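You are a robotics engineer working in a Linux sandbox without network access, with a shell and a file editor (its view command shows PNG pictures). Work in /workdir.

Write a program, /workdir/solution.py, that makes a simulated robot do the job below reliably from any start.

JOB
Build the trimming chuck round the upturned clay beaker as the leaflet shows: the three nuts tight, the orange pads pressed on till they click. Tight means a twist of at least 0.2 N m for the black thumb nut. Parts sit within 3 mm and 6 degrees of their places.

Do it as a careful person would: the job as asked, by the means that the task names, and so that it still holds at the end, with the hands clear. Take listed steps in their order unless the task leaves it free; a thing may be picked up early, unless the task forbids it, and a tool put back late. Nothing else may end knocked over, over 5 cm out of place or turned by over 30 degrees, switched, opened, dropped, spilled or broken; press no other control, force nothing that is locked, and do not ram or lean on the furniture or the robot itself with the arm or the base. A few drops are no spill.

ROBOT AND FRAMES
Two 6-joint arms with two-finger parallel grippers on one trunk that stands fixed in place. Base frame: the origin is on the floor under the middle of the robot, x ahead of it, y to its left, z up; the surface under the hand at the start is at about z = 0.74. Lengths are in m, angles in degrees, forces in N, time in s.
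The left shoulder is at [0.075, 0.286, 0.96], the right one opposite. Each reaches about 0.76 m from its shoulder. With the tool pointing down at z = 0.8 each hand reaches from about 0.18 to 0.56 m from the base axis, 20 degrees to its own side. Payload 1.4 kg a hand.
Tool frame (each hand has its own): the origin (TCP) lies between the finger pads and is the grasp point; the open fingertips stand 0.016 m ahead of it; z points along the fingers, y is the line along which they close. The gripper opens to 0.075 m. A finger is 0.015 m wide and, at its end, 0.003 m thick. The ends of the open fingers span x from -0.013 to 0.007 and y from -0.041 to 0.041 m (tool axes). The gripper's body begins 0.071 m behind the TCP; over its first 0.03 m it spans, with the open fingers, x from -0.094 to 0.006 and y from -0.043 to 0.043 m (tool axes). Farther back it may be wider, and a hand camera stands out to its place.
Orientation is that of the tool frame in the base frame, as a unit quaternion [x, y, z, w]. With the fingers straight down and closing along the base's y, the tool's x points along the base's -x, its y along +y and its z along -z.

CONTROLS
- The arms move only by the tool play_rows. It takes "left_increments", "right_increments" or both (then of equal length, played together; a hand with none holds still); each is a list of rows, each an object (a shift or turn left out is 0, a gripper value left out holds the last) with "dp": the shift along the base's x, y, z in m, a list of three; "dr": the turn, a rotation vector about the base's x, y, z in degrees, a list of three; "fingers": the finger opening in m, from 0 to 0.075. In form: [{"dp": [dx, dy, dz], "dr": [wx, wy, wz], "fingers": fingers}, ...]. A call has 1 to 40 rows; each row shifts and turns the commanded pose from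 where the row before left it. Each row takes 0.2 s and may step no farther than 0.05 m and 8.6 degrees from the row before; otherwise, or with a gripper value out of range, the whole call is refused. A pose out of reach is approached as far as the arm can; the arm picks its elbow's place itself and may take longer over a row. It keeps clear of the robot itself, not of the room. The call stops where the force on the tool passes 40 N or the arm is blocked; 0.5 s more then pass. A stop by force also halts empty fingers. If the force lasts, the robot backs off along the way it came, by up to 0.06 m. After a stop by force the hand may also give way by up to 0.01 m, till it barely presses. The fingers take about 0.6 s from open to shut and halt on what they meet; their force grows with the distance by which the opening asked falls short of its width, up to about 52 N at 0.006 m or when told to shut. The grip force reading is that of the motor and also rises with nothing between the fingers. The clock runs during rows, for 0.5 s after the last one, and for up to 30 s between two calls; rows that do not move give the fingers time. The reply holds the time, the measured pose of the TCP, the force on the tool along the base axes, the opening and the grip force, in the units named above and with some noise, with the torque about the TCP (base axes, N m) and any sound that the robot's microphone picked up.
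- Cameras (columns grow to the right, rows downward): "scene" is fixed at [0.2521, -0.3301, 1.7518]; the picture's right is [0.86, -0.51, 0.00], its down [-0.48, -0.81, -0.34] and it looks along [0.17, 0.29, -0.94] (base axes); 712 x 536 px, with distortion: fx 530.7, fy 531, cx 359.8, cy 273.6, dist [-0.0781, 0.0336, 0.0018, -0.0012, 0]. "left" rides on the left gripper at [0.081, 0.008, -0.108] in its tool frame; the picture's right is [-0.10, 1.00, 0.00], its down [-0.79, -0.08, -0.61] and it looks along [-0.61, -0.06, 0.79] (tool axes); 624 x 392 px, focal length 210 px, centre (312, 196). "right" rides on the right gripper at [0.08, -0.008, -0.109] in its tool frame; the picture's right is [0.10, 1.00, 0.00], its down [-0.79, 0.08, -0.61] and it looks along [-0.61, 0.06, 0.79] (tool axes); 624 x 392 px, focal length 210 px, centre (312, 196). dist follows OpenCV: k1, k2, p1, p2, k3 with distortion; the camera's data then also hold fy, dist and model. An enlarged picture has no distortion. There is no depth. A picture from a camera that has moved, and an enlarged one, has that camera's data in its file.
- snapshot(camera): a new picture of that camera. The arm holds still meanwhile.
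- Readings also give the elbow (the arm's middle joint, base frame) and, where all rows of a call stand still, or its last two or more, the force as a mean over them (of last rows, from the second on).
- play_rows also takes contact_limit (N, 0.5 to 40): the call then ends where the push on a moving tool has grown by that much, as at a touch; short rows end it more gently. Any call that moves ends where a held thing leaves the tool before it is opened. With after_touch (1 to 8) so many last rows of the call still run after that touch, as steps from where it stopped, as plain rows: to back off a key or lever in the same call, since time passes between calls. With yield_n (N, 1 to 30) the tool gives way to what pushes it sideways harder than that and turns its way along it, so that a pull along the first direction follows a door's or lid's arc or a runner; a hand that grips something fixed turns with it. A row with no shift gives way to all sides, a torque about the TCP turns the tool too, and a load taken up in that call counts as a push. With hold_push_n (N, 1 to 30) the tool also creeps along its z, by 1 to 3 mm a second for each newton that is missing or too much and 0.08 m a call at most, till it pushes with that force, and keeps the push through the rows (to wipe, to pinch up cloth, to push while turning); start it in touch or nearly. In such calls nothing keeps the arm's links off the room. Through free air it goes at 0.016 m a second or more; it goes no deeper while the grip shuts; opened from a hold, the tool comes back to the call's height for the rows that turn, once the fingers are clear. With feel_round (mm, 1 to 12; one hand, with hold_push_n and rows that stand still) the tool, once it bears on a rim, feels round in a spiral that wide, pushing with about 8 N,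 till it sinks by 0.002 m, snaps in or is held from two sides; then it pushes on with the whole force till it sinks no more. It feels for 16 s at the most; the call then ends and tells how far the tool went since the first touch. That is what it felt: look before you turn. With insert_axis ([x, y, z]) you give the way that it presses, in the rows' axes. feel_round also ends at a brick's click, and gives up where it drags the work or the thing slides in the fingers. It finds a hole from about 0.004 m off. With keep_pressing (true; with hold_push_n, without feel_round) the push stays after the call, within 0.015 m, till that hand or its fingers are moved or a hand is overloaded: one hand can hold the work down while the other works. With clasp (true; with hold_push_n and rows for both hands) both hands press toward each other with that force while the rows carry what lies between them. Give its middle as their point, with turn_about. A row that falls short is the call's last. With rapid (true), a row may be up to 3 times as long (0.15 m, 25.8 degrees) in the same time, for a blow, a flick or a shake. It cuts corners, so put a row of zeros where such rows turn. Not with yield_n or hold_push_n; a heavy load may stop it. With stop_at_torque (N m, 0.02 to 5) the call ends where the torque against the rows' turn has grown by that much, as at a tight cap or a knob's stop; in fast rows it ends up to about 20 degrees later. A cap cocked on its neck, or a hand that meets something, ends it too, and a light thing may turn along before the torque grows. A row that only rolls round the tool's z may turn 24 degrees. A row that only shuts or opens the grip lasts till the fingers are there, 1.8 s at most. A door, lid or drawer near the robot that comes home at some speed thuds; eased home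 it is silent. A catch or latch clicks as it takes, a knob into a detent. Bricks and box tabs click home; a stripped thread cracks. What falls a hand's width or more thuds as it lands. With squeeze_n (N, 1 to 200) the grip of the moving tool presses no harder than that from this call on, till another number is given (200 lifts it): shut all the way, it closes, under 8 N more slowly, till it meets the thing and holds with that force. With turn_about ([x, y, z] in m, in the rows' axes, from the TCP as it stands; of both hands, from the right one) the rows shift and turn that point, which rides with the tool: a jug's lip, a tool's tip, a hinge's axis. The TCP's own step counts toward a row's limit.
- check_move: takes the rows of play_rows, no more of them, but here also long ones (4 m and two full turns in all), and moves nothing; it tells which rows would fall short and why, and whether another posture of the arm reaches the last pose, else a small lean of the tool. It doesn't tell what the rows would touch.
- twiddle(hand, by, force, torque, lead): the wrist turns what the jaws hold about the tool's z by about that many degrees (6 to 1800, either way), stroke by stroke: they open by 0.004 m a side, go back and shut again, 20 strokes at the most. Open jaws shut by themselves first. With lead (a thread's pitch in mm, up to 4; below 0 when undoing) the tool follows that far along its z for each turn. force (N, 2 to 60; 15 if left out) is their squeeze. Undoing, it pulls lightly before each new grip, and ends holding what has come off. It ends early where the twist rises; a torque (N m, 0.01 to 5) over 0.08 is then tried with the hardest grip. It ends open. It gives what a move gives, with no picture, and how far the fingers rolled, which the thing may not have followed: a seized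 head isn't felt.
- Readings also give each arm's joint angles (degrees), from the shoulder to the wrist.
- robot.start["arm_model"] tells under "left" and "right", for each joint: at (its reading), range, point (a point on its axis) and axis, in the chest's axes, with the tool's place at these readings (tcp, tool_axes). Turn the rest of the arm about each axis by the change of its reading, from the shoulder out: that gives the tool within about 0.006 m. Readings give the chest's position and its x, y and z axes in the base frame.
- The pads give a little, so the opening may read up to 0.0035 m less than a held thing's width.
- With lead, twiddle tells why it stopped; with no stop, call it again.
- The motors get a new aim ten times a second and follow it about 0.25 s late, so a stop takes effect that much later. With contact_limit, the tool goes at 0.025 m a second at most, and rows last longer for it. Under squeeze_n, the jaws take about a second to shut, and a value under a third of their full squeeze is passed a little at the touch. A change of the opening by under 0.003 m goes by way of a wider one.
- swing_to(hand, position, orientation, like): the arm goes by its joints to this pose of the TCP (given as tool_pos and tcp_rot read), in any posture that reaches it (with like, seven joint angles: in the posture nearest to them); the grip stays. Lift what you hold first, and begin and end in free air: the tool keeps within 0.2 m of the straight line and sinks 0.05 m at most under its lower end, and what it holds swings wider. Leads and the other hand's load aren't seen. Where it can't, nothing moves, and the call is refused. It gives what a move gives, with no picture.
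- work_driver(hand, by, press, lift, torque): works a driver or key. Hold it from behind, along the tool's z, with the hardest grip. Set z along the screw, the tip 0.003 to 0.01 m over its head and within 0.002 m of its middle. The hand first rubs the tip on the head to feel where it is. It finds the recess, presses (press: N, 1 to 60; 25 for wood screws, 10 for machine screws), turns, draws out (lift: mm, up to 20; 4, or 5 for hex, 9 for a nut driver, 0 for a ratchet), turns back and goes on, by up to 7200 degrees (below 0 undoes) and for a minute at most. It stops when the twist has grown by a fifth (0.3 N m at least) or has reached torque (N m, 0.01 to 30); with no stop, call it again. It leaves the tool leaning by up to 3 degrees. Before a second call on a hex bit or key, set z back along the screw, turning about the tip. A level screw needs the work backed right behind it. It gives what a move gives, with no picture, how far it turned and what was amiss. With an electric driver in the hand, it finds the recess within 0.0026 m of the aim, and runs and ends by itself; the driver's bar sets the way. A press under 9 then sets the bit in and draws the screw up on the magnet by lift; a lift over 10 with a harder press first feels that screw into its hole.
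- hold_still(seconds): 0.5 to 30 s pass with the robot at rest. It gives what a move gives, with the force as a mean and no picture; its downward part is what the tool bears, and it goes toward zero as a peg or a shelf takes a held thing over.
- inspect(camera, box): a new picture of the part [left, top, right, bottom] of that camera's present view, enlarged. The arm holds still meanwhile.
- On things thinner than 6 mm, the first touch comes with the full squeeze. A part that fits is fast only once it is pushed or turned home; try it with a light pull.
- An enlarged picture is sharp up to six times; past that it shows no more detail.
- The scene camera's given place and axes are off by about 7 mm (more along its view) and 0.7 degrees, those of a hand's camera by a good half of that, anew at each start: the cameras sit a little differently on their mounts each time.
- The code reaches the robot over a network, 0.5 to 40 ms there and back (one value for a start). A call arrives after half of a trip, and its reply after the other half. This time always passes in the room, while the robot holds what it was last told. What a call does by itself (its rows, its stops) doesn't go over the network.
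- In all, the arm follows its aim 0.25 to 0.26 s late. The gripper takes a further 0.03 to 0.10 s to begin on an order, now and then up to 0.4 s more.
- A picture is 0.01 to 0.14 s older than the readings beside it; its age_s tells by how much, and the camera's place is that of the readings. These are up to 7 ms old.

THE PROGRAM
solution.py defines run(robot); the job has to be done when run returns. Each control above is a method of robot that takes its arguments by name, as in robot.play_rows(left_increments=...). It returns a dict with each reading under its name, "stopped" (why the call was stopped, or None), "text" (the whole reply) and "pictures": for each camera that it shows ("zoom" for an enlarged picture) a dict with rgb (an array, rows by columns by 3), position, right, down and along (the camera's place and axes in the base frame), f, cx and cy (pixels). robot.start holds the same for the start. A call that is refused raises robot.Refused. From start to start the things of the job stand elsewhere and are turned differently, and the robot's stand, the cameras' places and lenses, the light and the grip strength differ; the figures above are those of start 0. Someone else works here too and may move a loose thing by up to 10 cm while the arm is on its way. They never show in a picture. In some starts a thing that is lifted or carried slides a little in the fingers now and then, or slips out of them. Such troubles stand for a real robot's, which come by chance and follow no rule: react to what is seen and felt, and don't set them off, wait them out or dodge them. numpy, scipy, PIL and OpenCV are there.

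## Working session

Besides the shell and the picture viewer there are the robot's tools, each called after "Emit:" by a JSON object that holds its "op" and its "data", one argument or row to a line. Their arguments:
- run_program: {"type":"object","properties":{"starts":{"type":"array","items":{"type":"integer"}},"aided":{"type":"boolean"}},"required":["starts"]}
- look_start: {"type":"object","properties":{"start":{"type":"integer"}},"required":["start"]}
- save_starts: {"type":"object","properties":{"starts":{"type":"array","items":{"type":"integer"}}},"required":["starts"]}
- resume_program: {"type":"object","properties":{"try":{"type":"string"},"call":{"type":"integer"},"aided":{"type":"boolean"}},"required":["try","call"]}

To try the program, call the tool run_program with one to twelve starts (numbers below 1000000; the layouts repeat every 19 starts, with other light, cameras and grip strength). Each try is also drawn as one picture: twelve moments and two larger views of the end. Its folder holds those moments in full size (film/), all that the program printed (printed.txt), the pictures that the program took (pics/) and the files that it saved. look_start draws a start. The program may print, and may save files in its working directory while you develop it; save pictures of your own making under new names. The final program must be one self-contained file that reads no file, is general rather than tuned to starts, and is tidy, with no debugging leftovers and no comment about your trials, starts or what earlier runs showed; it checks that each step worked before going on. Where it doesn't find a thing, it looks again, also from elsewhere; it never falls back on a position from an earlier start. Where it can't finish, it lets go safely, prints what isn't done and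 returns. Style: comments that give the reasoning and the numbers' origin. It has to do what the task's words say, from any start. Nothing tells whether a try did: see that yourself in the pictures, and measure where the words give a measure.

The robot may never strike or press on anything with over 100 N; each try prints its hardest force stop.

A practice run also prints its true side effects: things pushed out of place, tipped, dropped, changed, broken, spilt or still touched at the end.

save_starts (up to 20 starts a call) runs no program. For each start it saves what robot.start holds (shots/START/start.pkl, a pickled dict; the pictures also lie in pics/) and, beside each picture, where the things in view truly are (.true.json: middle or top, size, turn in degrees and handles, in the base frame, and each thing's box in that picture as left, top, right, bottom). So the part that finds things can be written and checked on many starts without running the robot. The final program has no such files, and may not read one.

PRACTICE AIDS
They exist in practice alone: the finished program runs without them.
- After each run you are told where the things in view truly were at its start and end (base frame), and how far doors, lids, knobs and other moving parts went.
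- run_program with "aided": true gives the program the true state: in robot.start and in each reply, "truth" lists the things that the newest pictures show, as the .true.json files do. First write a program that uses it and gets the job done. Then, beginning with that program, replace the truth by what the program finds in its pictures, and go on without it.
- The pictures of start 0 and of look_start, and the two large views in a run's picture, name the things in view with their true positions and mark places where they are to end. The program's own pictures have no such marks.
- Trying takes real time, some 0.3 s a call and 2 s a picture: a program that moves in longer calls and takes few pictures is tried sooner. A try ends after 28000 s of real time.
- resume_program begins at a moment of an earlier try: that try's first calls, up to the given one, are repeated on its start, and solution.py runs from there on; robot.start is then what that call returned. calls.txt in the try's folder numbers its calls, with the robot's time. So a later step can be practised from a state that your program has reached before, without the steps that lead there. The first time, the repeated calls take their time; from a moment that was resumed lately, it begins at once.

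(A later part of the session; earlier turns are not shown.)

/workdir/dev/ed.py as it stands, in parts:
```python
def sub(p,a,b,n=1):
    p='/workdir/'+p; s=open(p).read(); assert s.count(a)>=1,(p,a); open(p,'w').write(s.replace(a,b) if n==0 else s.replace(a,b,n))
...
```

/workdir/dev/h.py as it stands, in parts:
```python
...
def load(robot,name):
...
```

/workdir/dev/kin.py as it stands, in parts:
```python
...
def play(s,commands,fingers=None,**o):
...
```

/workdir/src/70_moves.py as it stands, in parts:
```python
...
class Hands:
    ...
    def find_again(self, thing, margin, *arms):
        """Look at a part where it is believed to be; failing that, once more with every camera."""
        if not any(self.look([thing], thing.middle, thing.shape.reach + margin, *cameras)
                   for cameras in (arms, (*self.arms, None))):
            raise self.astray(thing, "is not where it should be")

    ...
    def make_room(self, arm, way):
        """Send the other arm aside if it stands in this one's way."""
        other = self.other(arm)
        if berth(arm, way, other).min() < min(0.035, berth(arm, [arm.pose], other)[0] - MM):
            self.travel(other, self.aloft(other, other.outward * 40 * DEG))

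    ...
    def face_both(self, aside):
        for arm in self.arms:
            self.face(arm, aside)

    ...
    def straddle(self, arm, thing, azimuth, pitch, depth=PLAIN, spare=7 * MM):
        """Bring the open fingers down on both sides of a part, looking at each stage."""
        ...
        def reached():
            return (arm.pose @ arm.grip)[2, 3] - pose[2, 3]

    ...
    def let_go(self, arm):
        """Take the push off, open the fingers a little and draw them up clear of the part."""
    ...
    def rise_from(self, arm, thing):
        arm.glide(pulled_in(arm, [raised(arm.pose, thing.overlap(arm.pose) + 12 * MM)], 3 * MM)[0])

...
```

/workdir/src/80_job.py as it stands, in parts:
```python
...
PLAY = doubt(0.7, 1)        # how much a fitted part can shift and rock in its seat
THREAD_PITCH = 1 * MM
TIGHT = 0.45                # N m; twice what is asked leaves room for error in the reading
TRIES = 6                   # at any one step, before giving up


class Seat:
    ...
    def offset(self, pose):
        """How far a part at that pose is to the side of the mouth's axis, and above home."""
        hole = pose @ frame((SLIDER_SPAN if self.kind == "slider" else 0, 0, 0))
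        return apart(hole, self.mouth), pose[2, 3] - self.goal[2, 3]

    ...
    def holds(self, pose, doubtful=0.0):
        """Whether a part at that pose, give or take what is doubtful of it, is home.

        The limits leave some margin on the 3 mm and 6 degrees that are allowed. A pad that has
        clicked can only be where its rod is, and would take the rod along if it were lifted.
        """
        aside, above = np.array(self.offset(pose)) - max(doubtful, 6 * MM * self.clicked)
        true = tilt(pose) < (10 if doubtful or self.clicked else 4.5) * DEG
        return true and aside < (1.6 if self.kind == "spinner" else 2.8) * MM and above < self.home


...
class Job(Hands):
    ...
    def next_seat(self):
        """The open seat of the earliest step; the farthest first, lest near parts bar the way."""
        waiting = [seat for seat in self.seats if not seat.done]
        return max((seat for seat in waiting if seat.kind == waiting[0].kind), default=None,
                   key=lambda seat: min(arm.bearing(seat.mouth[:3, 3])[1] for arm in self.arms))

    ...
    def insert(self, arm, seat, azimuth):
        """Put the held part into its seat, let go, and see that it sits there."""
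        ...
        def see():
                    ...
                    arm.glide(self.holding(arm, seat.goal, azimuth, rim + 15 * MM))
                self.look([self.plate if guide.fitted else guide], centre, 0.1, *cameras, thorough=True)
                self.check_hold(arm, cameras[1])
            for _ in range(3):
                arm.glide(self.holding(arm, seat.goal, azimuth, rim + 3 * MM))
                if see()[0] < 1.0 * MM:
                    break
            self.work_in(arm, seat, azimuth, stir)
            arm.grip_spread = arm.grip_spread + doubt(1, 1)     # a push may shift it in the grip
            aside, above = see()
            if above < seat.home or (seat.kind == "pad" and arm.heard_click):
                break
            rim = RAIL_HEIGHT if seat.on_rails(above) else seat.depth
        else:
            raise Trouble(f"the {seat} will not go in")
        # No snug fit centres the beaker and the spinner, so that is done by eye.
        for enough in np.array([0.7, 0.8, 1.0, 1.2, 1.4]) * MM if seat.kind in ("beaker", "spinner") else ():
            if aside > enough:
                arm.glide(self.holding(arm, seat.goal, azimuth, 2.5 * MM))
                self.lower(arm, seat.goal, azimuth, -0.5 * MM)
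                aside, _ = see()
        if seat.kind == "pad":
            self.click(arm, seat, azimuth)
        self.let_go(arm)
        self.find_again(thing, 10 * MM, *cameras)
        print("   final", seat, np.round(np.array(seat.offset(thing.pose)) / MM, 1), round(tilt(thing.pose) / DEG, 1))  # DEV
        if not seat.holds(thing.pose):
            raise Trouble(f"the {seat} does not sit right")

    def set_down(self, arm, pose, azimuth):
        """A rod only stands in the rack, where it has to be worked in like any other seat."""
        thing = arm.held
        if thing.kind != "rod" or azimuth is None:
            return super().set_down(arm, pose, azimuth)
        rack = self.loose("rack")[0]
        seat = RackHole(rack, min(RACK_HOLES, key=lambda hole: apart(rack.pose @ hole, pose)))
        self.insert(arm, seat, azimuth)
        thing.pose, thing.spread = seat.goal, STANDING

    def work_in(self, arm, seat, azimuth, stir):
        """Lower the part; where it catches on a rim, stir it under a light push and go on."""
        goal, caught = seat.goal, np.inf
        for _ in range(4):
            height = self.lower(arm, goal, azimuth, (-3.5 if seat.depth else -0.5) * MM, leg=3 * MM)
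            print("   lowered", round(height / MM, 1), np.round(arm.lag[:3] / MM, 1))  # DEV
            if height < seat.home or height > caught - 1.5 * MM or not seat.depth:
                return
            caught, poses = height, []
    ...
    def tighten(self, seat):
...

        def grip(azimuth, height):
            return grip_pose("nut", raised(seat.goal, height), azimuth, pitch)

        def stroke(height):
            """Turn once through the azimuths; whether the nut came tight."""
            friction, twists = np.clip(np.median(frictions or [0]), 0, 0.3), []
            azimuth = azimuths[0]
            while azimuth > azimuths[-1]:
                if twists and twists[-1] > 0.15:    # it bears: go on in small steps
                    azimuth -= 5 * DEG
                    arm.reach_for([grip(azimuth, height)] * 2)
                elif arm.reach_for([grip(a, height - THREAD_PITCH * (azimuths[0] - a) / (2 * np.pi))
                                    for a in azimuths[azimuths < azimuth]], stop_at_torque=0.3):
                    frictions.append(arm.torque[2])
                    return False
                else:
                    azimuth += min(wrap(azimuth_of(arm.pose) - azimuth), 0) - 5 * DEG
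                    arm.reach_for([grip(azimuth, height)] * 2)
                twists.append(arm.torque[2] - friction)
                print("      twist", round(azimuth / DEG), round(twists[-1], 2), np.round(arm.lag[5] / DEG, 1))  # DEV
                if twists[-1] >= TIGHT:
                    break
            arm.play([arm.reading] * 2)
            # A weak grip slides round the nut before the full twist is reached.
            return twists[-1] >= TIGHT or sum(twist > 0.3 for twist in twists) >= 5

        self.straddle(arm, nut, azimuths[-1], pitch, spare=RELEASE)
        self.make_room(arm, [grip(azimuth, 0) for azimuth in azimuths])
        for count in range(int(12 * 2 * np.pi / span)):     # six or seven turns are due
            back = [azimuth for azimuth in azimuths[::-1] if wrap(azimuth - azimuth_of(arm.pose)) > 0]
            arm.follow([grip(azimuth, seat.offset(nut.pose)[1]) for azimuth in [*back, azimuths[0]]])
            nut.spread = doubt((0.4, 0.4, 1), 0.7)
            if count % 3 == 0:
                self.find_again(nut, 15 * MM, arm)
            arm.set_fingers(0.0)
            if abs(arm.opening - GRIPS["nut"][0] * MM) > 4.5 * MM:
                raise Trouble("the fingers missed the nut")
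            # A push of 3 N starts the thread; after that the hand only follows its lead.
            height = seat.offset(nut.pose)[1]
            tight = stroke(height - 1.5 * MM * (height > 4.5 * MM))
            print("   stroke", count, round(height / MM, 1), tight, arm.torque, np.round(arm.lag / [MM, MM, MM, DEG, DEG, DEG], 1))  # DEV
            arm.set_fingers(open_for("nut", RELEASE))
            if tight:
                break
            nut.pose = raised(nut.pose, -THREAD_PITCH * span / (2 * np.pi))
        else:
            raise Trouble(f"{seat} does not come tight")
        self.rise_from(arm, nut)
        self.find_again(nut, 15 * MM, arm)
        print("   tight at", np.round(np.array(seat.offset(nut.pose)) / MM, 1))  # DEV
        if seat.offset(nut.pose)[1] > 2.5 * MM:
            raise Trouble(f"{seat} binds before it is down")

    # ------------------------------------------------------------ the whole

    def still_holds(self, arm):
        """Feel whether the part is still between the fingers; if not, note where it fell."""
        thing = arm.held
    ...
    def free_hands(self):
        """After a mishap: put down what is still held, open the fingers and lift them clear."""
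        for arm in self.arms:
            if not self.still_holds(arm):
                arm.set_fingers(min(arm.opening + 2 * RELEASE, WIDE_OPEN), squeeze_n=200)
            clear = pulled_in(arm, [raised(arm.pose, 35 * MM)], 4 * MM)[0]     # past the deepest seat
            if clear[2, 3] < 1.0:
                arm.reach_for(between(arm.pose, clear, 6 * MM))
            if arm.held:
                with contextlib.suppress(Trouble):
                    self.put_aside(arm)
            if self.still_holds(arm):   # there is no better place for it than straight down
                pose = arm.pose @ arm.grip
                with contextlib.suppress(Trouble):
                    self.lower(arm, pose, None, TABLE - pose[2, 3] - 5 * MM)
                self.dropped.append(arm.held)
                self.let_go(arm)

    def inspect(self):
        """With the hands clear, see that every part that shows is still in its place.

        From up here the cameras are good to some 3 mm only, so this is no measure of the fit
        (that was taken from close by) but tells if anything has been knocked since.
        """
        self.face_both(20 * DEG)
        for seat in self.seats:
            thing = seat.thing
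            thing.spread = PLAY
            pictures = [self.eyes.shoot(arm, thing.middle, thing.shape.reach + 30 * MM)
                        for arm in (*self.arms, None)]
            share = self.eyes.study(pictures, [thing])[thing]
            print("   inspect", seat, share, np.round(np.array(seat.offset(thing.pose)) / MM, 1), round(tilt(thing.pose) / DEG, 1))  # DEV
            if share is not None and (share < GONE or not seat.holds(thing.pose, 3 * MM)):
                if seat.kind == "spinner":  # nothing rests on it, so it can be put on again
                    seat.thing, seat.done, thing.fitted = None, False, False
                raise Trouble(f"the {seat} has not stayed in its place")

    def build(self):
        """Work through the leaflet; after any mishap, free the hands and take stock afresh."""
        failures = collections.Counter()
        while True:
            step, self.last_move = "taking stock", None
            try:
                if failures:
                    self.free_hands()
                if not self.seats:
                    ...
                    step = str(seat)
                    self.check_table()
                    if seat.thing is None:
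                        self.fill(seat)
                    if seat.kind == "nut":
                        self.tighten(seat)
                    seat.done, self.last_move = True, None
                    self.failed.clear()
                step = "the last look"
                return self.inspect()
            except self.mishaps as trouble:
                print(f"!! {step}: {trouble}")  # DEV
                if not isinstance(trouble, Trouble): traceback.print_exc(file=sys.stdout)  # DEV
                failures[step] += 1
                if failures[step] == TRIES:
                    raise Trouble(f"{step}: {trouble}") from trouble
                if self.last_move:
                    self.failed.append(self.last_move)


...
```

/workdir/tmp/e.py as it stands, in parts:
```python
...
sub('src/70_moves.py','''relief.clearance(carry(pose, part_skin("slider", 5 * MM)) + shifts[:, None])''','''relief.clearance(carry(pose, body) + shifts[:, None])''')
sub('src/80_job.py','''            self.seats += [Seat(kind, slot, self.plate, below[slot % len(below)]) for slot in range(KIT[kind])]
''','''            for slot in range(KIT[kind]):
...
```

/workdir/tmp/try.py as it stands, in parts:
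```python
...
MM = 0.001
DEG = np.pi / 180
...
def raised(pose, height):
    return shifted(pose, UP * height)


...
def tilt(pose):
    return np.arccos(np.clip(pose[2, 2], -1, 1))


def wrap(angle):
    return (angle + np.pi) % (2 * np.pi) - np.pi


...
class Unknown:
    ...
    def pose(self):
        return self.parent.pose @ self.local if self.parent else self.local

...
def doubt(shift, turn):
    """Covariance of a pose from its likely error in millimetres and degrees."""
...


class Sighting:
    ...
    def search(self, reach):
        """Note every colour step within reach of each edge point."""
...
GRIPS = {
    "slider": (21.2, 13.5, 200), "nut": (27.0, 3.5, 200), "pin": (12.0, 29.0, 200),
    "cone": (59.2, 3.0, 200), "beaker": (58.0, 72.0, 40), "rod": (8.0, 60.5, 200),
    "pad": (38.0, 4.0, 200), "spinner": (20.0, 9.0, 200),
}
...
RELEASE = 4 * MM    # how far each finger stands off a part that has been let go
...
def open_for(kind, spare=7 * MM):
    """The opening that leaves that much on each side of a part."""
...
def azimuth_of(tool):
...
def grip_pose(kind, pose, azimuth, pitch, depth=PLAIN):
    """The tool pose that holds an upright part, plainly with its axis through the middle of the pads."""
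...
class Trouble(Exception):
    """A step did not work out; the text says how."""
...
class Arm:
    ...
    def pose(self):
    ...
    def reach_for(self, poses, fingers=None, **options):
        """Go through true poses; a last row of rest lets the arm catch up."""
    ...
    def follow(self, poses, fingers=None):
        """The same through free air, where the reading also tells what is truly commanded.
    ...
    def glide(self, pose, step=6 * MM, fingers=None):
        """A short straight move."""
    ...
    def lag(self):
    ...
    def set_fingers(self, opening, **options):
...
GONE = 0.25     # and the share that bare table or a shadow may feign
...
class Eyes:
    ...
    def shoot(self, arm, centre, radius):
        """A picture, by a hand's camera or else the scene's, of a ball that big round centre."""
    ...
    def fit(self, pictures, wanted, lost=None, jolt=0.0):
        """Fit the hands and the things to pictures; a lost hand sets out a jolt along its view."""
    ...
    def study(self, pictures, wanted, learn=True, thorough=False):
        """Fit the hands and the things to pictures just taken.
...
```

Emit:
{"op": "resume_program", "data": {
  "try": "053_start312",
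  "call": 554,
  "aided": true
}}

```text
start 312: the program ran to its end; ended at 999 s after 26 calls; force stops 0; side effects: tc nut0 is still touched; picture: runs/055_start312/film.png
truly, at the start (base frame, m): chuck plate middle [0.497, -0.137, 0.77], turned -90.0 degrees; centre pin middle [0.592, -0.422, 0.763], turned 131.0 degrees; centring cone middle [0.518, -0.391, 0.752], turned 170.0 degrees; leather-hard beaker middle [0.651, -0.34, 0.792], turned -47.0 degrees; trimming spinner middle [0.314, -0.297, 0.749], turned 130.0 degrees; chuck slider middle [0.714, 0.113, 0.751], turned -122.0 degrees; chuck rod middle [0.425, -0.359, 0.781], turned -101.0 degrees; chuck slider middle [0.324, -0.072, 0.751], turned 36.0 degrees; chuck rod middle [0.417, -0.403, 0.781], turned -101.0 degrees; chuck slider middle [0.431, 0.108, 0.751], turned -21.0 degrees; chuck rod middle [0.408, -0.446, 0.781], turned -101.0 degrees; black thumb nut middle [0.66, -0.239, 0.747], turned -14.0 degrees; chuck pad middle [0.528, 0.061, 0.749], turned -79.0 degrees; black thumb nut middle [0.501, 0.222, 0.747], turned 84.0 degrees; chuck pad middle [0.573, 0.143, 0.749], turned 116.0 degrees; black thumb nut middle [0.294, 0.083, 0.747], turned 144.0 degrees
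truly, at the end (base frame, m): chuck plate middle [0.497, -0.137, 0.77], turned -91.0 degrees; centre pin middle [0.592, -0.422, 0.763], turned 131.0 degrees; centring cone middle [0.518, -0.391, 0.752], turned 170.0 degrees; leather-hard beaker middle [0.651, -0.34, 0.792], turned -47.0 degrees; trimming spinner middle [0.314, -0.297, 0.749], turned 130.0 degrees; chuck slider middle [0.46, -0.199, 0.787], turned -121.0 degrees; chuck rod middle [0.425, -0.359, 0.781], turned -101.0 degrees; chuck slider middle [0.57, -0.138, 0.787], turned -1.0 degrees; chuck rod middle [0.417, -0.403, 0.781], turned -101.0 degrees; chuck slider middle [0.461, -0.075, 0.787], turned 119.0 degrees; chuck rod middle [0.408, -0.446, 0.781], turned -101.0 degrees; black thumb nut middle [0.45, -0.216, 0.796], turned 68.0 degrees; chuck pad middle [0.528, 0.061, 0.749], turned -79.0 degrees; black thumb nut middle [0.452, -0.057, 0.795], turned 34.0 degrees; chuck pad middle [0.573, 0.143, 0.749], turned 116.0 degrees; black thumb nut middle [0.589, -0.139, 0.795], turned 57.0 degrees
open [0.4464, -0.2182, 0.8066] [1.3, 1.0, -2.9] [0.01, -0.04, 0.09] 0.0357 None
back [0.4481, -0.2187, 0.8097] [0.1, -0.3, -0.4] [-0.05, -0.02, -0.04] 0.0357 None
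shut, same height [0.447, -0.2186, 0.8094] [-0.8, -1.1, 0.5] [0.11, 0.44, -0.03] 0.0255 None
[([0.449, -0.216, 0.796], -168.0, [0.789, 0.803])]
turn [0.4468, -0.2184, 0.8096] [5.6, 0.5, 1.8] [0.06, 0.46, 0.03] 0.0255 None
turn [0.4464, -0.2179, 0.8093] [1.1, -0.9, 2.1] [0.19, 0.46, 0.02] 0.0255 None
turn [0.4465, -0.2181, 0.8095] [0.6, -0.7, 0.3] [0.0, -0.08, 0.01] 0.0255 None
turn [0.4465, -0.2181, 0.8093] [-3.6, 0.6, 0.4] [-0.06, -0.21, 0.08] 0.0255 None
turn [0.4465, -0.2171, 0.8096] [1.7, 0.9, 0.3] [-0.22, -0.2, 0.04] 0.0252 None
turn [0.4467, -0.2171, 0.8094] [-2.1, 1.4, -0.8] [-0.17, -0.22, 0.03] 0.0252 None
[([0.45, -0.216, 0.796], 146.0, [0.789, 0.803])]
open [0.4468, -0.217, 0.8097] [-2.8, -0.3, -0.2] [-0.02, -0.03, 0.05] 0.0362 None
up [0.4457, -0.2171, 0.812] [1.9, 1.1, -1.5] [0.0, -0.05, 0.04] 0.0362 None
back [0.4465, -0.2188, 0.8133] [1.6, -0.3, -0.6] [-0.06, -0.01, -0.02] 0.0362 None
shut, higher [0.4458, -0.2189, 0.8133] [3.7, 1.0, 0.1] [0.06, 0.27, -0.04] 0.0255 None
turn [0.4455, -0.2186, 0.813] [-5.4, -2.4, 0.4] [0.14, -0.24, 0.07] 0.0255 None
turn [0.4455, -0.2185, 0.8136] [1.3, -0.3, 0.4] [0.08, 0.12, 0.05] 0.0255 None
turn [0.4456, -0.2175, 0.8133] [3.9, -0.1, 0.6] [0.18, 0.21, 0.01] 0.0255 None
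turn [0.4458, -0.2174, 0.8133] [4.1, 0.6, 0.3] [0.04, 0.18, 0.04] 0.0255 None
turn [0.4459, -0.2172, 0.8131] [-5.2, -0.1, -0.3] [-0.25, -0.16, 0.08] 0.0255 None
turn [0.4457, -0.2162, 0.8128] [-0.3, 0.4, 0.4] [-0.02, -0.01, 0.05] 0.0255 None
turn [0.4459, -0.2158, 0.813] [0.9, 1.0, 0.3] [-0.07, 0.1, 0.06] 0.0255 None
turn [0.4464, -0.2157, 0.8127] [-6.5, 0.2, 0.3] [-0.12, -0.26, 0.05] 0.0255 None
turn [0.4466, -0.2145, 0.8129] [-0.6, -0.9, -0.1] [0.18, -0.15, 0.06] 0.0255 None
turn [0.4471, -0.2145, 0.8128] [-4.9, -0.7, 0.5] [-0.05, -0.2, 0.04] 0.0255 None
[([0.45, -0.216, 0.796], 68.0, [0.789, 0.803])]
```

```bash
cd /workdir && cat runs/055_start312/printed.txt; cp tmp/solution_v3.py solution.py
```

```text
open [0.4464, -0.2182, 0.8066] [1.3, 1.0, -2.9] [0.01, -0.04, 0.09] 0.0357 None
back [0.4481, -0.2187, 0.8097] [0.1, -0.3, -0.4] [-0.05, -0.02, -0.04] 0.0357 None
shut, same height [0.447, -0.2186, 0.8094] [-0.8, -1.1, 0.5] [0.11, 0.44, -0.03] 0.0255 None
[([0.449, -0.216, 0.796], -168.0, [0.789, 0.803])]
turn [0.4468, -0.2184, 0.8096] [5.6, 0.5, 1.8] [0.06, 0.46, 0.03] 0.0255 None
turn [0.4464, -0.2179, 0.8093] [1.1, -0.9, 2.1] [0.19, 0.46, 0.02] 0.0255 None
turn [0.4465, -0.2181, 0.8095] [0.6, -0.7, 0.3] [0.0, -0.08, 0.01] 0.0255 None
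turn [0.4465, -0.2181, 0.8093] [-3.6, 0.6, 0.4] [-0.06, -0.21, 0.08] 0.0255 None
turn [0.4465, -0.2171, 0.8096] [1.7, 0.9, 0.3] [-0.22, -0.2, 0.04] 0.0252 None
turn [0.4467, -0.2171, 0.8094] [-2.1, 1.4, -0.8] [-0.17, -0.22, 0.03] 0.0252 None
[([0.45, -0.216, 0.796], 146.0, [0.789, 0.803])]
open [0.4468, -0.217, 0.8097] [-2.8, -0.3, -0.2] [-0.02, -0.03, 0.05] 0.0362 None
up [0.4457, -0.2171, 0.812] [1.9, 1.1, -1.5] [0.0, -0.05, 0.04] 0.0362 None
back [0.4465, -0.2188, 0.8133] [1.6, -0.3, -0.6] [-0.06, -0.01, -0.02] 0.0362 None
shut, higher [0.4458, -0.2189, 0.8133] [3.7, 1.0, 0.1] [0.06, 0.27, -0.04] 0.0255 None
turn [0.4455, -0.2186, 0.813] [-5.4, -2.4, 0.4] [0.14, -0.24, 0.07] 0.0255 None
turn [0.4455, -0.2185, 0.8136] [1.3, -0.3, 0.4] [0.08, 0.12, 0.05] 0.0255 None
turn [0.4456, -0.2175, 0.8133] [3.9, -0.1, 0.6] [0.18, 0.21, 0.01] 0.0255 None
turn [0.4458, -0.2174, 0.8133] [4.1, 0.6, 0.3] [0.04, 0.18, 0.04] 0.0255 None
turn [0.4459, -0.2172, 0.8131] [-5.2, -0.1, -0.3] [-0.25, -0.16, 0.08] 0.0255 None
turn [0.4457, -0.2162, 0.8128] [-0.3, 0.4, 0.4] [-0.02, -0.01, 0.05] 0.0255 None
turn [0.4459, -0.2158, 0.813] [0.9, 1.0, 0.3] [-0.07, 0.1, 0.06] 0.0255 None
turn [0.4464, -0.2157, 0.8127] [-6.5, 0.2, 0.3] [-0.12, -0.26, 0.05] 0.0255 None
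turn [0.4466, -0.2145, 0.8129] [-0.6, -0.9, -0.1] [0.18, -0.15, 0.06] 0.0255 None
turn [0.4471, -0.2145, 0.8128] [-4.9, -0.7, 0.5] [-0.05, -0.2, 0.04] 0.0255 None
[([0.45, -0.216, 0.796], 68.0, [0.789, 0.803])]
```

```bash
cd /workdir && cat > dev/tcpz.py <<'E'
"""python dev/tcpz.py RUN side call... -> read TCP at these pictures"""
import sys,glob,os,json,numpy as np
d='/workdir/runs/'+sys.argv[1]
calls=[int(l.split()[0]) for l in open(d+'/calls.txt') if l[0].isdigit() and l.split()[3]=='inspect']
f=sorted(int(os.path.basename(x).split('_')[0]) for x in glob.glob(d+'/pics/*_zoom.json'))
m=dict(zip(calls,f))
for c in sys.argv[3:]:
    j=json.load(open(f'{d}/pics/{m[int(c)]:03d}_zoom.json'))
    print(c, {k:v for k,v in j.items() if k in('position','along','right')})
E
python dev/tcpz.py 053_start312 right 505 507 510 523 536 549 558; python dev/tcpz.py 053_start312 right 402 404 407 420 433 446 459; grep -h " stroke " runs/048*/log.txt | sed 's/[][]/ /g' | awk '$(NF-9)=="False"{print $(NF-3)}' | sort -n | awk '{a[NR]=$1} END {print NR, a[1], a[int(NR*.01)], a[int(NR*.1)], a[int(NR/2)], a[int(NR*.9)], a[int(NR*.99)], a[NR]}'; grep -A45 "strokes" runs/048_start105/log.txt | tail -32 | cut -c1-170
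```

```text
505 {'position': [0.4187, -0.1168, 0.9155], 'right': [0.9453, 0.3252, -0.0253], 'along': [0.2374, -0.7391, -0.6304]}
507 {'position': [0.4198, -0.1166, 0.9018], 'right': [0.9475, 0.3189, -0.0244], 'along': [0.2332, -0.7408, -0.6299]}
510 {'position': [0.4637, -0.3193, 0.9076], 'right': [-0.9881, -0.1536, -0.0086], 'along': [-0.1093, 0.7403, -0.6634]}
523 {'position': [0.4642, -0.3186, 0.9037], 'right': [-0.9873, -0.1592, -0.0017], 'along': [-0.1175, 0.7356, -0.6672]}
536 {'position': [0.4629, -0.3181, 0.9016], 'right': [-0.9874, -0.1576, -0.0124], 'along': [-0.1091, 0.7364, -0.6677]}
549 {'position': [0.4639, -0.3177, 0.8979], 'right': [-0.9873, -0.1589, -0.009], 'along': [-0.1129, 0.7389, -0.6643]}
558 {'position': [0.362, -0.2667, 0.9227], 'right': [-0.5281, 0.8482, -0.0424], 'along': [0.6566, 0.3762, -0.6539]}
402 {'position': [0.3865, 0.028, 0.9185], 'right': [0.771, 0.6366, -0.0155], 'along': [0.4875, -0.6057, -0.6288]}
404 {'position': [0.3863, 0.027, 0.904], 'right': [0.7724, 0.635, -0.0148], 'along': [0.4866, -0.6064, -0.6288]}
407 {'position': [0.4994, -0.1458, 0.9085], 'right': [-0.8763, -0.4816, -0.0154], 'along': [-0.3496, 0.6574, -0.6675]}
420 {'position': [0.4998, -0.1462, 0.9056], 'right': [-0.8741, -0.4855, -0.0142], 'along': [-0.3551, 0.6586, -0.6633]}
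433 {'position': [0.4995, -0.1456, 0.9037], 'right': [-0.8724, -0.4887, -0.0072], 'along': [-0.3615, 0.6554, -0.6632]}
446 {'position': [0.4996, -0.147, 0.9017], 'right': [-0.8731, -0.4874, -0.01], 'along': [-0.3603, 0.6589, -0.6603]}
459 {'position': [0.4989, -0.1466, 0.8996], 'right': [-0.8741, -0.4858, -0.009], 'along': [-0.3596, 0.6592, -0.6604]}
406 -4.7 -4.1 -2.5 0. 2. 2.9 3.2
   stroke 7 2.9 False [-0.01 -0.42  0.07] [ 0.1  0.5  1.3 -0.2  0.1  0.4]
   stroke 8 2.5 False [-0.3   0.1   0.05] [ 0.2 -1.2  1.3 -0.3 -0.5  0.8]
[601] look {'nut': 0.81} ld[-0.82 -2.81  0.59 -0.17  0.15 -0.11] nutd[ 0.05  0.21 -0.22  0.07 -0.04  0.  ]
   stroke 9 1.8 False [ 0.08 -0.35  0.03] [-0.1  0.8  2.1 -0.1 -0.   0.4]
   stroke 10 1.3 False [-0.04 -0.22  0.05] [-0.2  1.4  1.6  0.2 -0.1  0.4]
   stroke 11 0.8 False [-0.14  0.26  0.03] [ 0.  -0.1  2.8 -0.4 -0.2  0.6]
[614] look {'nut': 0.82} ld[-0.71 -2.47  0.44 -0.11  0.16 -0.12] nutd[-0.05  0.17 -0.16  0.11  0.22 -0.  ]
      twist -55 0.18 2.2
      twist -60 0.33 2.8
      twist -65 0.36 3.0
      twist -70 0.42 3.4
      twist -75 0.47 3.7
   stroke 12 0.2 True [-0.03 -0.19 -0.03] [-0.3 -0.2  0.5 -0.   0.   0.2]
[625] look {'nut': 0.73} ld[-0.79  1.7   0.87 -0.13  0.26 -0.02] nutd[ 0.   -0.53  0.7   0.76  0.55 -0.01]
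   tight at [0.3 0.9]
===== pin call 625 t 1000.2
SAVED s_048_start105_625 at call 625
[626] look {'beaker': 0.86} beakerd[0. 0. 0. 0. 0. 0.]
[627] look {'cone': 0.87} coned[0. 0. 0. 0. 0. 0.]
plan pin 1.94 left 36 -35 5  (0, 0) [0.64 0.05 0.74] [0.5  0.35 0.76]
[630] look {'pin': 0.9} ld[ 0.08  0.21 -1.91  0.14 -0.11 -0.01] pind[-0.92 -0.9   0.04 -0.    0.01 -0.  ]
[632] look {'pin': 0.96} ld[ 0.21  0.1  -0.96  0.18 -0.1  -0.01] pind[-1.01 -0.32  0.07 -0.02  0.02  0.04]
[634] look {'pin': 0.97} ld[-0.02 -0.01 -0.39  0.07 -0.06 -0.  ] pind[ 0.06  0.04  0.03 -0.01  0.01  0.07]
[637] look {'pin': 1.0} ld[0. 0. 0. 0. 0. 0.] pind[-0.23  1.07 23.3   0.12  0.24  0.07]
[641] look {'plate': 0.92} ld[ 0.56 -0.41  0.31  0.3   0.15  0.11] rd[-0.04  1.35 -0.54 -0.01 -0.01  0.  ]
[643] look {'pin': 0.97} ld[ 0.24  0.08 -0.06  0.01 -0.   -0.05] rd[ 0.04 -0.07  0.05 -0.03 -0.04  0.01] pind[-129.55  303.61   29.54    0.24   -0.71   40.14]
[646] look {'pin': 0.99} ld[-0.01  0.87 -0.29  0.01 -0.17  0.19] rd[-0.03  0.11  0.01  0.    0.02 -0.01] pind[ -0.6    0.27 -13.09  -0.08  -0.08   0.12]
   at [ 2.1 17.9] 0.4 lag [0.6 0.7 1. ]
[649] look {'pin': 0.99} ld[ 0.12  0.83 -0.13  0.   -0.    0.11] rd[ 0.    0.02  0.   -0.    0.01 -0.01] pind[-0.63 -0.46 -1.2  -0.05  0.21 -0.05]
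   at [ 1.5 16.7] 0.2 lag [-0.   0.4 -0.2]
[652] look {'pin': 0.99} ld[-0.28  0.11 -0.27  0.    0.02  0.04] rd[ 0.01 -0.05 -0.01 -0.    0.   -0.02] pind[-0.23 -0.51 -0.21 -0.02  0.22 -0.38]
   at [ 1.  16.5] 0.2 lag [ 0.3  0.5 -0.2]
```

```bash
cd /workdir && python - <<'E'
import glob,re
for f in sorted(glob.glob('runs/0[34]*/log.txt')):
    row=None
    for l in open(f):
        m=re.search(r'strokes (\w+) (\d+) \[\s*(-?\d+)\.\s+(-?\d+)\.\]',l)
        if m: row=[f[5:-8],m[1][0],m[2],str(int(m[3])-int(m[4])),'|']
        m=re.search(r'stroke (\d+) (-?[\d.]+) (\w+) \[.*?\] \[(.*?)\]',l)
        if m and row:
            row.append('%.0f'%float(m[4].split()[2]))
            if m[3]=='True': print(*row[:5],*row[5:][-14:],'h',m[2])
E
```

```text
032_start25 r 45 80 | -1 -1 -1 -0 0 -1 -2 0 -2 -1 0 0 -0 -0 h -0.5
032_start25 r 45 125 | 1 2 2 -1 0 -1 -0 -1 -1 -0 -0 -1 -2 -0 h 0.5
032_start25 r 12 170 | 2 2 2 2 0 0 1 2 1 2 1 2 0 0 h -1.2
032_start27 r 39 135 | 2 2 1 1 -0 1 1 1 0 -0 0 1 1 0 h -0.2
032_start27 r 12 170 | 0 0 0 0 -2 -2 -2 -2 -2 -3 -3 -3 -0 h 0.4
032_start27 r 12 170 | -0 -0 -1 -0 -1 -2 -2 -4 -2 -3 -4 -4 -3 0 h -0.5
032_start31 r 48 65 | -1 -0 -0 -1 1 -2 -0 0 -0 -0 -0 -2 0 0 h 0.1
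032_start31 r 48 135 | 1 1 1 -1 -0 -0 -0 0 -0 -0 -1 -1 -1 -0 h 0.6
032_start31 r 12 170 | 1 3 2 3 2 3 2 3 2 3 2 2 1 h 0.9
032_start32 r 48 85 | -0 0 -0 0 1 0 1 -1 -1 1 -1 1 1 -0 h -0.0
032_start32 r 33 150 | 2 2 2 3 2 1 0 1 -0 1 1 1 0 -0 h 1.0
032_start32 r 12 170 | 1 0 2 1 0 1 1 2 2 2 1 2 0 0 h -0.0
037_start45 r 45 130 | 3 0 1 0 0 1 0 -1 -0 -1 -1 -0 -0 -1 h -0.3
037_start45 r 12 170 | -2 -0 -1 -1 -1 1 -1 -2 -2 -2 -2 -2 -0 h 1.5
037_start45 r 12 170 | 1 0 -0 1 -1 -3 -2 -2 -2 -3 -3 -2 -0 0 h 0.2
037_start46 r 48 140 | 2 2 1 1 1 1 1 1 2 1 1 1 2 0 h 0.2
037_start46 r 12 170 | 1 1 0 0 -2 -2 -2 -2 -2 -3 -3 -4 -3 -0 h -0.6
037_start46 r 12 170 | -1 -0 -1 -0 -3 -3 -4 -3 -3 -2 -3 -4 -2 0 h -0.9
037_start48 l 15 170 | -0 -0 0 -0 -1 -1 -1 -2 -1 -2 -2 -4 0 0 h -0.6
037_start48 l 12 170 | 0 2 2 2 2 1 0 2 1 2 2 2 0 h 0.5
037_start48 l 12 170 | -0 1 2 2 2 2 2 1 2 2 2 2 0 h 1.0
037_start51 r 48 85 | 0 0 -1 -1 -0 -1 -0 0 -1 -0 0 -0 -0 -0 h -0.3
037_start51 r 33 150 | 2 2 2 2 2 2 -0 1 1 -0 1 2 0 -0 h 0.5
037_start51 r 12 170 | 1 1 2 1 1 2 0 2 2 2 2 2 0 0 h -0.6
037_start53 r 45 130 | 0 2 1 -0 1 2 1 0 1 0 -0 1 -4 -0 h 0.1
037_start53 r 12 170 | 1 1 2 3 2 3 2 3 2 4 2 3 0 h 0.2
037_start53 r 12 170 | 2 1 2 2 2 1 2 2 2 2 2 2 0 h 0.3
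037_start56 r 48 85 | 1 1 1 0 1 -1 1 -0 1 2 1 1 0 -1 h -0.1
037_start56 r 33 160 | 0 0 1 0 1 0 0 -0 1 1 -1 -1 -1 1 h 0.5
037_start56 r 12 170 | 2 1 1 1 -0 -1 1 -0 -1 -2 -0 -2 -0 h -0.5
048_start105 l 15 170 | -1 1 -2 1 -1 -1 -1 -2 -3 -2 -2 -3 -0 h 0.3
048_start105 l 12 170 | -1 1 1 -0 3 2 0 1 1 3 2 2 0 h 0.8
048_start105 l 12 170 | 0 1 2 2 2 1 2 1 1 2 2 3 0 h 0.2
048_start135 r 48 75 | 1 1 -0 -1 1 0 0 -1 1 -2 -2 1 0 -0 h 0.3
048_start135 r 30 150 | 1 2 0 1 1 -2 -2 -1 -1 -2 -2 -1 -2 -0 h 0.5
048_start135 r 12 170 | 1 2 1 -0 0 -1 -1 -0 -1 -1 -0 -2 -0 0 h -0.2
048_start166 r 45 105 | -1 -1 -1 -2 -2 -0 -1 -0 -1 -2 -2 -1 -0 0 h 0.4
048_start166 r 18 170 | 2 1 0 0 -2 -2 -2 -2 -2 -3 -3 -3 -2 0 h -0.5
048_start166 r 12 170 | 2 1 3 3 1 2 2 0 0 2 2 2 0 h -0.4
048_start168 r 45 120 | 2 1 3 0 2 0 1 1 1 1 1 1 1 -0 h 1.0
048_start168 r 45 115 | 2 1 1 2 2 2 2 2 2 2 1 2 2 0 h 0.1
048_start168 r 12 170 | 0 2 2 2 3 2 2 2 1 2 2 2 0 h 0.2
048_start175 r 12 170 | 2 2 0 0 -2 -0 -2 -2 -2 -3 -2 -2 -2 0 h -0.5
048_start175 r 12 170 | 0 1 1 0 -1 -1 -2 -1 -1 -2 -1 -2 -0 h 0.1
048_start175 r 12 170 | 0 1 2 2 1 1 0 -0 0 0 0 -0 0 0 h -0.0
048_start41 r 48 65 | -2 -5 -3 -2 -2 -3 -3 -3 -3 -3 -2 -3 -4 0 h 0.5
048_start41 r 39 135 | 2 2 1 1 -0 1 1 0 0 -1 0 -0 -0 0 h 0.5
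048_start41 r 15 170 | 1 1 2 2 1 -0 0 0 0 1 0 -1 0 h 0.5
048_start50 r 48 60 | -1 -1 -1 -1 -1 -1 -1 -0 0 -0 -1 0 -1 0 h 0.6
048_start50 r 48 135 | -0 -0 -0 -1 -1 -2 -2 -3 -4 -4 -4 -3 -4 0 h 1.0
048_start50 r 18 170 | -0 0 -1 -2 -2 -3 -2 -3 -3 -3 -3 -3 -3 -0 h -0.2
048_start56 r 48 85 | 0 -0 -2 -1 -1 -1 -2 -1 -0 -2 -1 -1 -2 -1 h 0.2
048_start56 r 30 160 | 1 1 2 2 -0 1 0 -0 -1 -1 0 1 -1 0 h 0.0
048_start56 r 12 170 | 1 1 0 1 0 -1 -1 -0 -2 -2 -1 -1 -0 0 h -0.9
```

```bash
cd /workdir && python - <<'E'
import sys; sys.path.insert(0,'dev')
from ed import sub
J='src/80_job.py'
sub(J,'''            arm.grip_spread = arm.grip_spread + doubt(1, 1)     # a push may shift it in the grip
            aside, above = see()
            if above < seat.home or (seat.kind == "pad" and arm.heard_click):
                break
''','''            if seat.kind == "pad" and arm.heard_click:
                break
            arm.grip_spread = arm.grip_spread + doubt(1, 1)     # a push may shift it in the grip
            aside, above = see()
            if above < seat.home:
                break
''')
sub(J,'''        self.let_go(arm)
        self.find_again(thing, 10 * MM, *cameras)
        print("   final", seat, np.round(np.array(seat.offset(thing.pose)) / MM, 1), round(tilt(thing.pose) / DEG, 1))  # DEV
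        if not seat.holds(thing.pose):
            raise Trouble(f"the {seat} does not sit right")
''','''        self.let_go(arm)
        if seat.clicked:    # the beaker may hide the pad, but the click has told where it is
            thing.pose = seat.goal
            return self.check_seated(seat, thing)
        self.find_again(thing, 10 * MM, *cameras)
        print("   final", seat, np.round(np.array(seat.offset(thing.pose)) / MM, 1), round(tilt(thing.pose) / DEG, 1))  # DEV
        if not seat.holds(thing.pose):
            raise Trouble(f"the {seat} does not sit right")

    def check_seated(self, seat, thing):
        """See that a part which was home has not been knocked, as far as any camera shows it.

        From afar the cameras are good to some 3 mm only, so this is no measure of the fit.
        """
        thing.spread = PLAY
        pictures = [self.eyes.shoot(arm, thing.middle, thing.shape.reach + 30 * MM)
                    for arm in (*self.arms, None)]
        share = self.eyes.study(pictures, [thing])[thing]
        print("   seated", seat, share, np.round(np.array(seat.offset(thing.pose)) / MM, 1), round(tilt(thing.pose) / DEG, 1))  # DEV
        if share is not None and (share < GONE or not seat.holds(thing.pose, 3 * MM)):
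            if seat.kind == "spinner":  # nothing rests on it, so it can be put on again
                seat.thing, seat.done, thing.fitted = None, False, False
            raise Trouble(f"the {seat} has not stayed in its place")
''')
a=open(J).read()
i=a.index('    def inspect(self):'); j=a.index('    def build(self):')
open(J,'w').write(a[:i]+a[j:])
sub(J,'''                step = "the last look"
                return self.inspect()
''','''                step = "the last look"
                self.face_both(20 * DEG)
                for seat in self.seats:
                    self.check_seated(seat, seat.thing)
                return
''')
sub(J,'''        The limits leave some margin on the 3 mm and 6 degrees that are allowed. A pad that has
        clicked can only be where its rod is, and would take the rod along if it were lifted.
''','''        The limits leave some margin on the 3 mm and 6 degrees that are allowed. A pad that has
        clicked can only be where its rod is.
''')
sub(J,'''        for arm in self.arms:
            if not self.still_holds(arm):
                arm.set_fingers(min(''','''        for arm in self.arms:
            if arm.held and arm.held.kind == "pad" and arm.heard_click:     # it would draw its rod out
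                self.let_go(arm)
                self.next_seat().clicked = True
            if not self.still_holds(arm):
                arm.set_fingers(min(''')
sub(J,'''        def grip(azimuth, height):
            return grip_pose("nut", raised(seat.goal, height), azimuth, pitch)

        def stroke(height):
            """Turn once through the azimuths; whether the nut came tight."""
            friction, twists = np.clip(np.median(frictions or [0]), 0, 0.3), []
            azimuth = azimuths[0]
''','''        def grip(azimuth, height):
            # The hand stays up for the last two turns, to keep the fingertips off the slider.
            return grip_pose("nut", raised(seat.goal, max(height, 2 * MM)), azimuth, pitch)

        def twist():
            return arm.torque[2] - np.clip(np.median(frictions or [0]), 0, 0.3)

        def take_hold(look):
            """Swing back and grip the nut afresh; how far above home it is."""
            back = [azimuth for azimuth in azimuths[::-1] if wrap(azimuth - azimuth_of(arm.pose)) > 0]
            arm.follow([grip(azimuth, seat.offset(nut.pose)[1]) for azimuth in [*back, azimuths[0]]])
            nut.spread = doubt((0.4, 0.4, 1), 0.7)
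            if look:
                self.find_again(nut, 15 * MM, arm)
            height = seat.offset(nut.pose)[1]
            sag = grip(azimuths[0], height)[2, 3] - arm.pose[2, 3]
            if sag > 1.2 * MM:      # the joints' friction has left the hand too low
                arm.glide(raised(grip(azimuths[0], height), max(-arm.lag[2], 0)))
            print("      sag", round(sag / MM, 1), round((grip(azimuths[0], height)[2, 3] - arm.pose[2, 3]) / MM, 1))  # DEV
            arm.set_fingers(0.0)
            if abs(arm.opening - GRIPS["nut"][0] * MM) > 4.5 * MM:
                raise Trouble("the fingers missed the nut")
            return height

        def stroke(height):
            """Turn once through the azimuths; whether the full twist was met."""
            twists, azimuth = [], azimuths[0]
''')
sub(J,'''                twists.append(arm.torque[2] - friction)
''','''                twists.append(twist())
''')
a=open(J).read()
i=a.index("            arm.play([arm.reading] * 2)\n            # A weak grip"); j=a.index("        self.rise_from(arm, nut)\n")
a=a[:i]+'''            # A weak grip slides round the nut before the full twist is reached.
            return twists[-1] >= TIGHT or sum(each > FIRM for each in twists) >= 5

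        def firm(height):
            """Whether the nut resists at once; a fingertip that had caught on something would not."""
            for turn in np.arange(3, 19, 3) * DEG:
                arm.reach_for([grip(azimuths[0] - turn, height)] * 2)
                print("      firm", round(turn / DEG), round(twist(), 2))  # DEV
                if twist() > FIRM:
                    return True
            return False

        self.straddle(arm, nut, azimuths[-1], pitch, spare=RELEASE)
        self.make_room(arm, [grip(azimuth, 0) for azimuth in azimuths])
        met = False
        for count in range(int(12 * 2 * np.pi / span)):     # six or seven turns are due
            height = take_hold(look=met or count % 3 == 0)
            if met:
                tight, met = firm(height), False
                if not tight: print("!! not firm")  # DEV
            else:
                # A push of 3 N starts the thread; after that the hand only follows its lead.
                tight, met = False, stroke(height - 1.5 * MM * (height > 4.5 * MM))
                print("   stroke", count, round(height / MM, 1), met, arm.torque, np.round(arm.lag / [MM, MM, MM, DEG, DEG, DEG], 1))  # DEV
            turned = (azimuths[0] - azimuth_of(arm.pose) + 20 * DEG) % (2 * np.pi) - 20 * DEG
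            nut.pose = raised(nut.pose, -THREAD_PITCH * turned / (2 * np.pi))
            if tight or met:    # take the twist off first, or the hand would spring on
                arm.play([arm.reading] * 2)
            arm.set_fingers(open_for("nut", RELEASE))
            if tight:
                break
        else:
            raise Trouble(f"{seat} does not come tight")
'''+a[j:]
open(J,'w').write(a)
sub(J,'''TIGHT = 0.45                # N m; twice what is asked leaves room for error in the reading
''','''TIGHT = 0.45                # N m; twice what is asked leaves room for error in the reading
FIRM = 0.3                  # N m; what a nut so tightened must then stand up to
''')
E
sed -n '/def tighten/,/the whole$/p' src/80_job.py; grep -n "inspect" dev/h2.py dev/kin.py; cat dev/h2.py | sed -n 1,200p | grep -n "def whole" -A45
```

```text
    def tighten(self, seat):
        """Run a nut down its stud, turning the leaning hand about the stud's axis, and seat it."""
        nut = seat.thing
        arm, pitch, azimuths = self.strokes(nut)
        print("strokes", arm.side, round(pitch / DEG), np.round(azimuths[[0, -1]] / DEG))  # DEV
        self.last_move = Move(0, nut, arm, pitch, azimuths[0], azimuths[-1], PLAIN, seat.goal)
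        span = azimuths[0] - azimuths[-1]
        azimuths = np.linspace(azimuths[0], azimuths[-1], int(span / (8 * DEG)) + 2)
        frictions = []      # the torque read at the end of free strokes is the joints' own

        def grip(azimuth, height):
            # The hand stays up for the last two turns, to keep the fingertips off the slider.
            return grip_pose("nut", raised(seat.goal, max(height, 2 * MM)), azimuth, pitch)

        def twist():
            return arm.torque[2] - np.clip(np.median(frictions or [0]), 0, 0.3)

        def take_hold(look):
            """Swing back and grip the nut afresh; how far above home it is."""
            back = [azimuth for azimuth in azimuths[::-1] if wrap(azimuth - azimuth_of(arm.pose)) > 0]
            arm.follow([grip(azimuth, seat.offset(nut.pose)[1]) for azimuth in [*back, azimuths[0]]])
            nut.spread = doubt((0.4, 0.4, 1), 0.7)
            if look:
                self.find_again(nut, 15 * MM, arm)
            height = seat.offset(nut.pose)[1]
            sag = grip(azimuths[0], height)[2, 3] - arm.pose[2, 3]
            if sag > 1.2 * MM:      # the joints' friction has left the hand too low
                arm.glide(raised(grip(azimuths[0], height), max(-arm.lag[2], 0)))
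            print("      sag", round(sag / MM, 1), round((grip(azimuths[0], height)[2, 3] - arm.pose[2, 3]) / MM, 1))  # DEV
            arm.set_fingers(0.0)
            if abs(arm.opening - GRIPS["nut"][0] * MM) > 4.5 * MM:
                raise Trouble("the fingers missed the nut")
            return height

        def stroke(height):
            """Turn once through the azimuths; whether the full twist was met."""
            twists, azimuth = [], azimuths[0]
            while azimuth > azimuths[-1]:
                if twists and twists[-1] > 0.15:    # it bears: go on in small steps
                    azimuth -= 5 * DEG
                    arm.reach_for([grip(azimuth, height)] * 2)
                elif arm.reach_for([grip(a, height - THREAD_PITCH * (azimuths[0] - a) / (2 * np.pi))
                                    for a in azimuths[azimuths < azimuth]], stop_at_torque=0.3):
                    frictions.append(arm.torque[2])
                    return False
                else:
                    azimuth += min(wrap(azimuth_of(arm.pose) - azimuth), 0) - 5 * DEG
                    arm.reach_for([grip(azimuth, height)] * 2)
                twists.append(twist())
                print("      twist", round(azimuth / DEG), round(twists[-1], 2), np.round(arm.lag[5] / DEG, 1))  # DEV
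                if twists[-1] >= TIGHT:
                    break
            # A weak grip slides round the nut before the full twist is reached.
            return twists[-1] >= TIGHT or sum(each > FIRM for each in twists) >= 5

        def firm(height):
            """Whether the nut resists at once; a fingertip that had caught on something would not."""
            for turn in np.arange(3, 19, 3) * DEG:
                arm.reach_for([grip(azimuths[0] - turn, height)] * 2)
                print("      firm", round(turn / DEG), round(twist(), 2))  # DEV
                if twist() > FIRM:
                    return True
            return False

        self.straddle(arm, nut, azimuths[-1], pitch, spare=RELEASE)
        self.make_room(arm, [grip(azimuth, 0) for azimuth in azimuths])
        met = False
        for count in range(int(12 * 2 * np.pi / span)):     # six or seven turns are due
            height = take_hold(look=met or count % 3 == 0)
            if met:
                tight, met = firm(height), False
                if not tight: print("!! not firm")  # DEV
            else:
                # A push of 3 N starts the thread; after that the hand only follows its lead.
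                tight, met = False, stroke(height - 1.5 * MM * (height > 4.5 * MM))
                print("   stroke", count, round(height / MM, 1), met, arm.torque, np.round(arm.lag / [MM, MM, MM, DEG, DEG, DEG], 1))  # DEV
            turned = (azimuths[0] - azimuth_of(arm.pose) + 20 * DEG) % (2 * np.pi) - 20 * DEG
            nut.pose = raised(nut.pose, -THREAD_PITCH * turned / (2 * np.pi))
            if tight or met:    # take the twist off first, or the hand would spring on
                arm.play([arm.reading] * 2)
            arm.set_fingers(open_for("nut", RELEASE))
            if tight:
                break
        else:
            raise Trouble(f"{seat} does not come tight")
        self.rise_from(arm, nut)
        self.find_again(nut, 15 * MM, arm)
        print("   tight at", np.round(np.array(seat.offset(nut.pose)) / MM, 1))  # DEV
        if seat.offset(nut.pose)[1] > 2.5 * MM:
            raise Trouble(f"{seat} binds before it is down")

    # ------------------------------------------------------------ the whole
dev/kin.py:56:Hands.check_table=Job.inspect=lambda s: None
41:def whole(H,fresh=True):
42-    def f():
43-        try:
44-            H.build(); print('BUILT',H.robot.t)
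45-        except H.mishaps as t:
46-            H.free_hands(); print('GAVE UP',repr(t))
47-    go(H,f)
```

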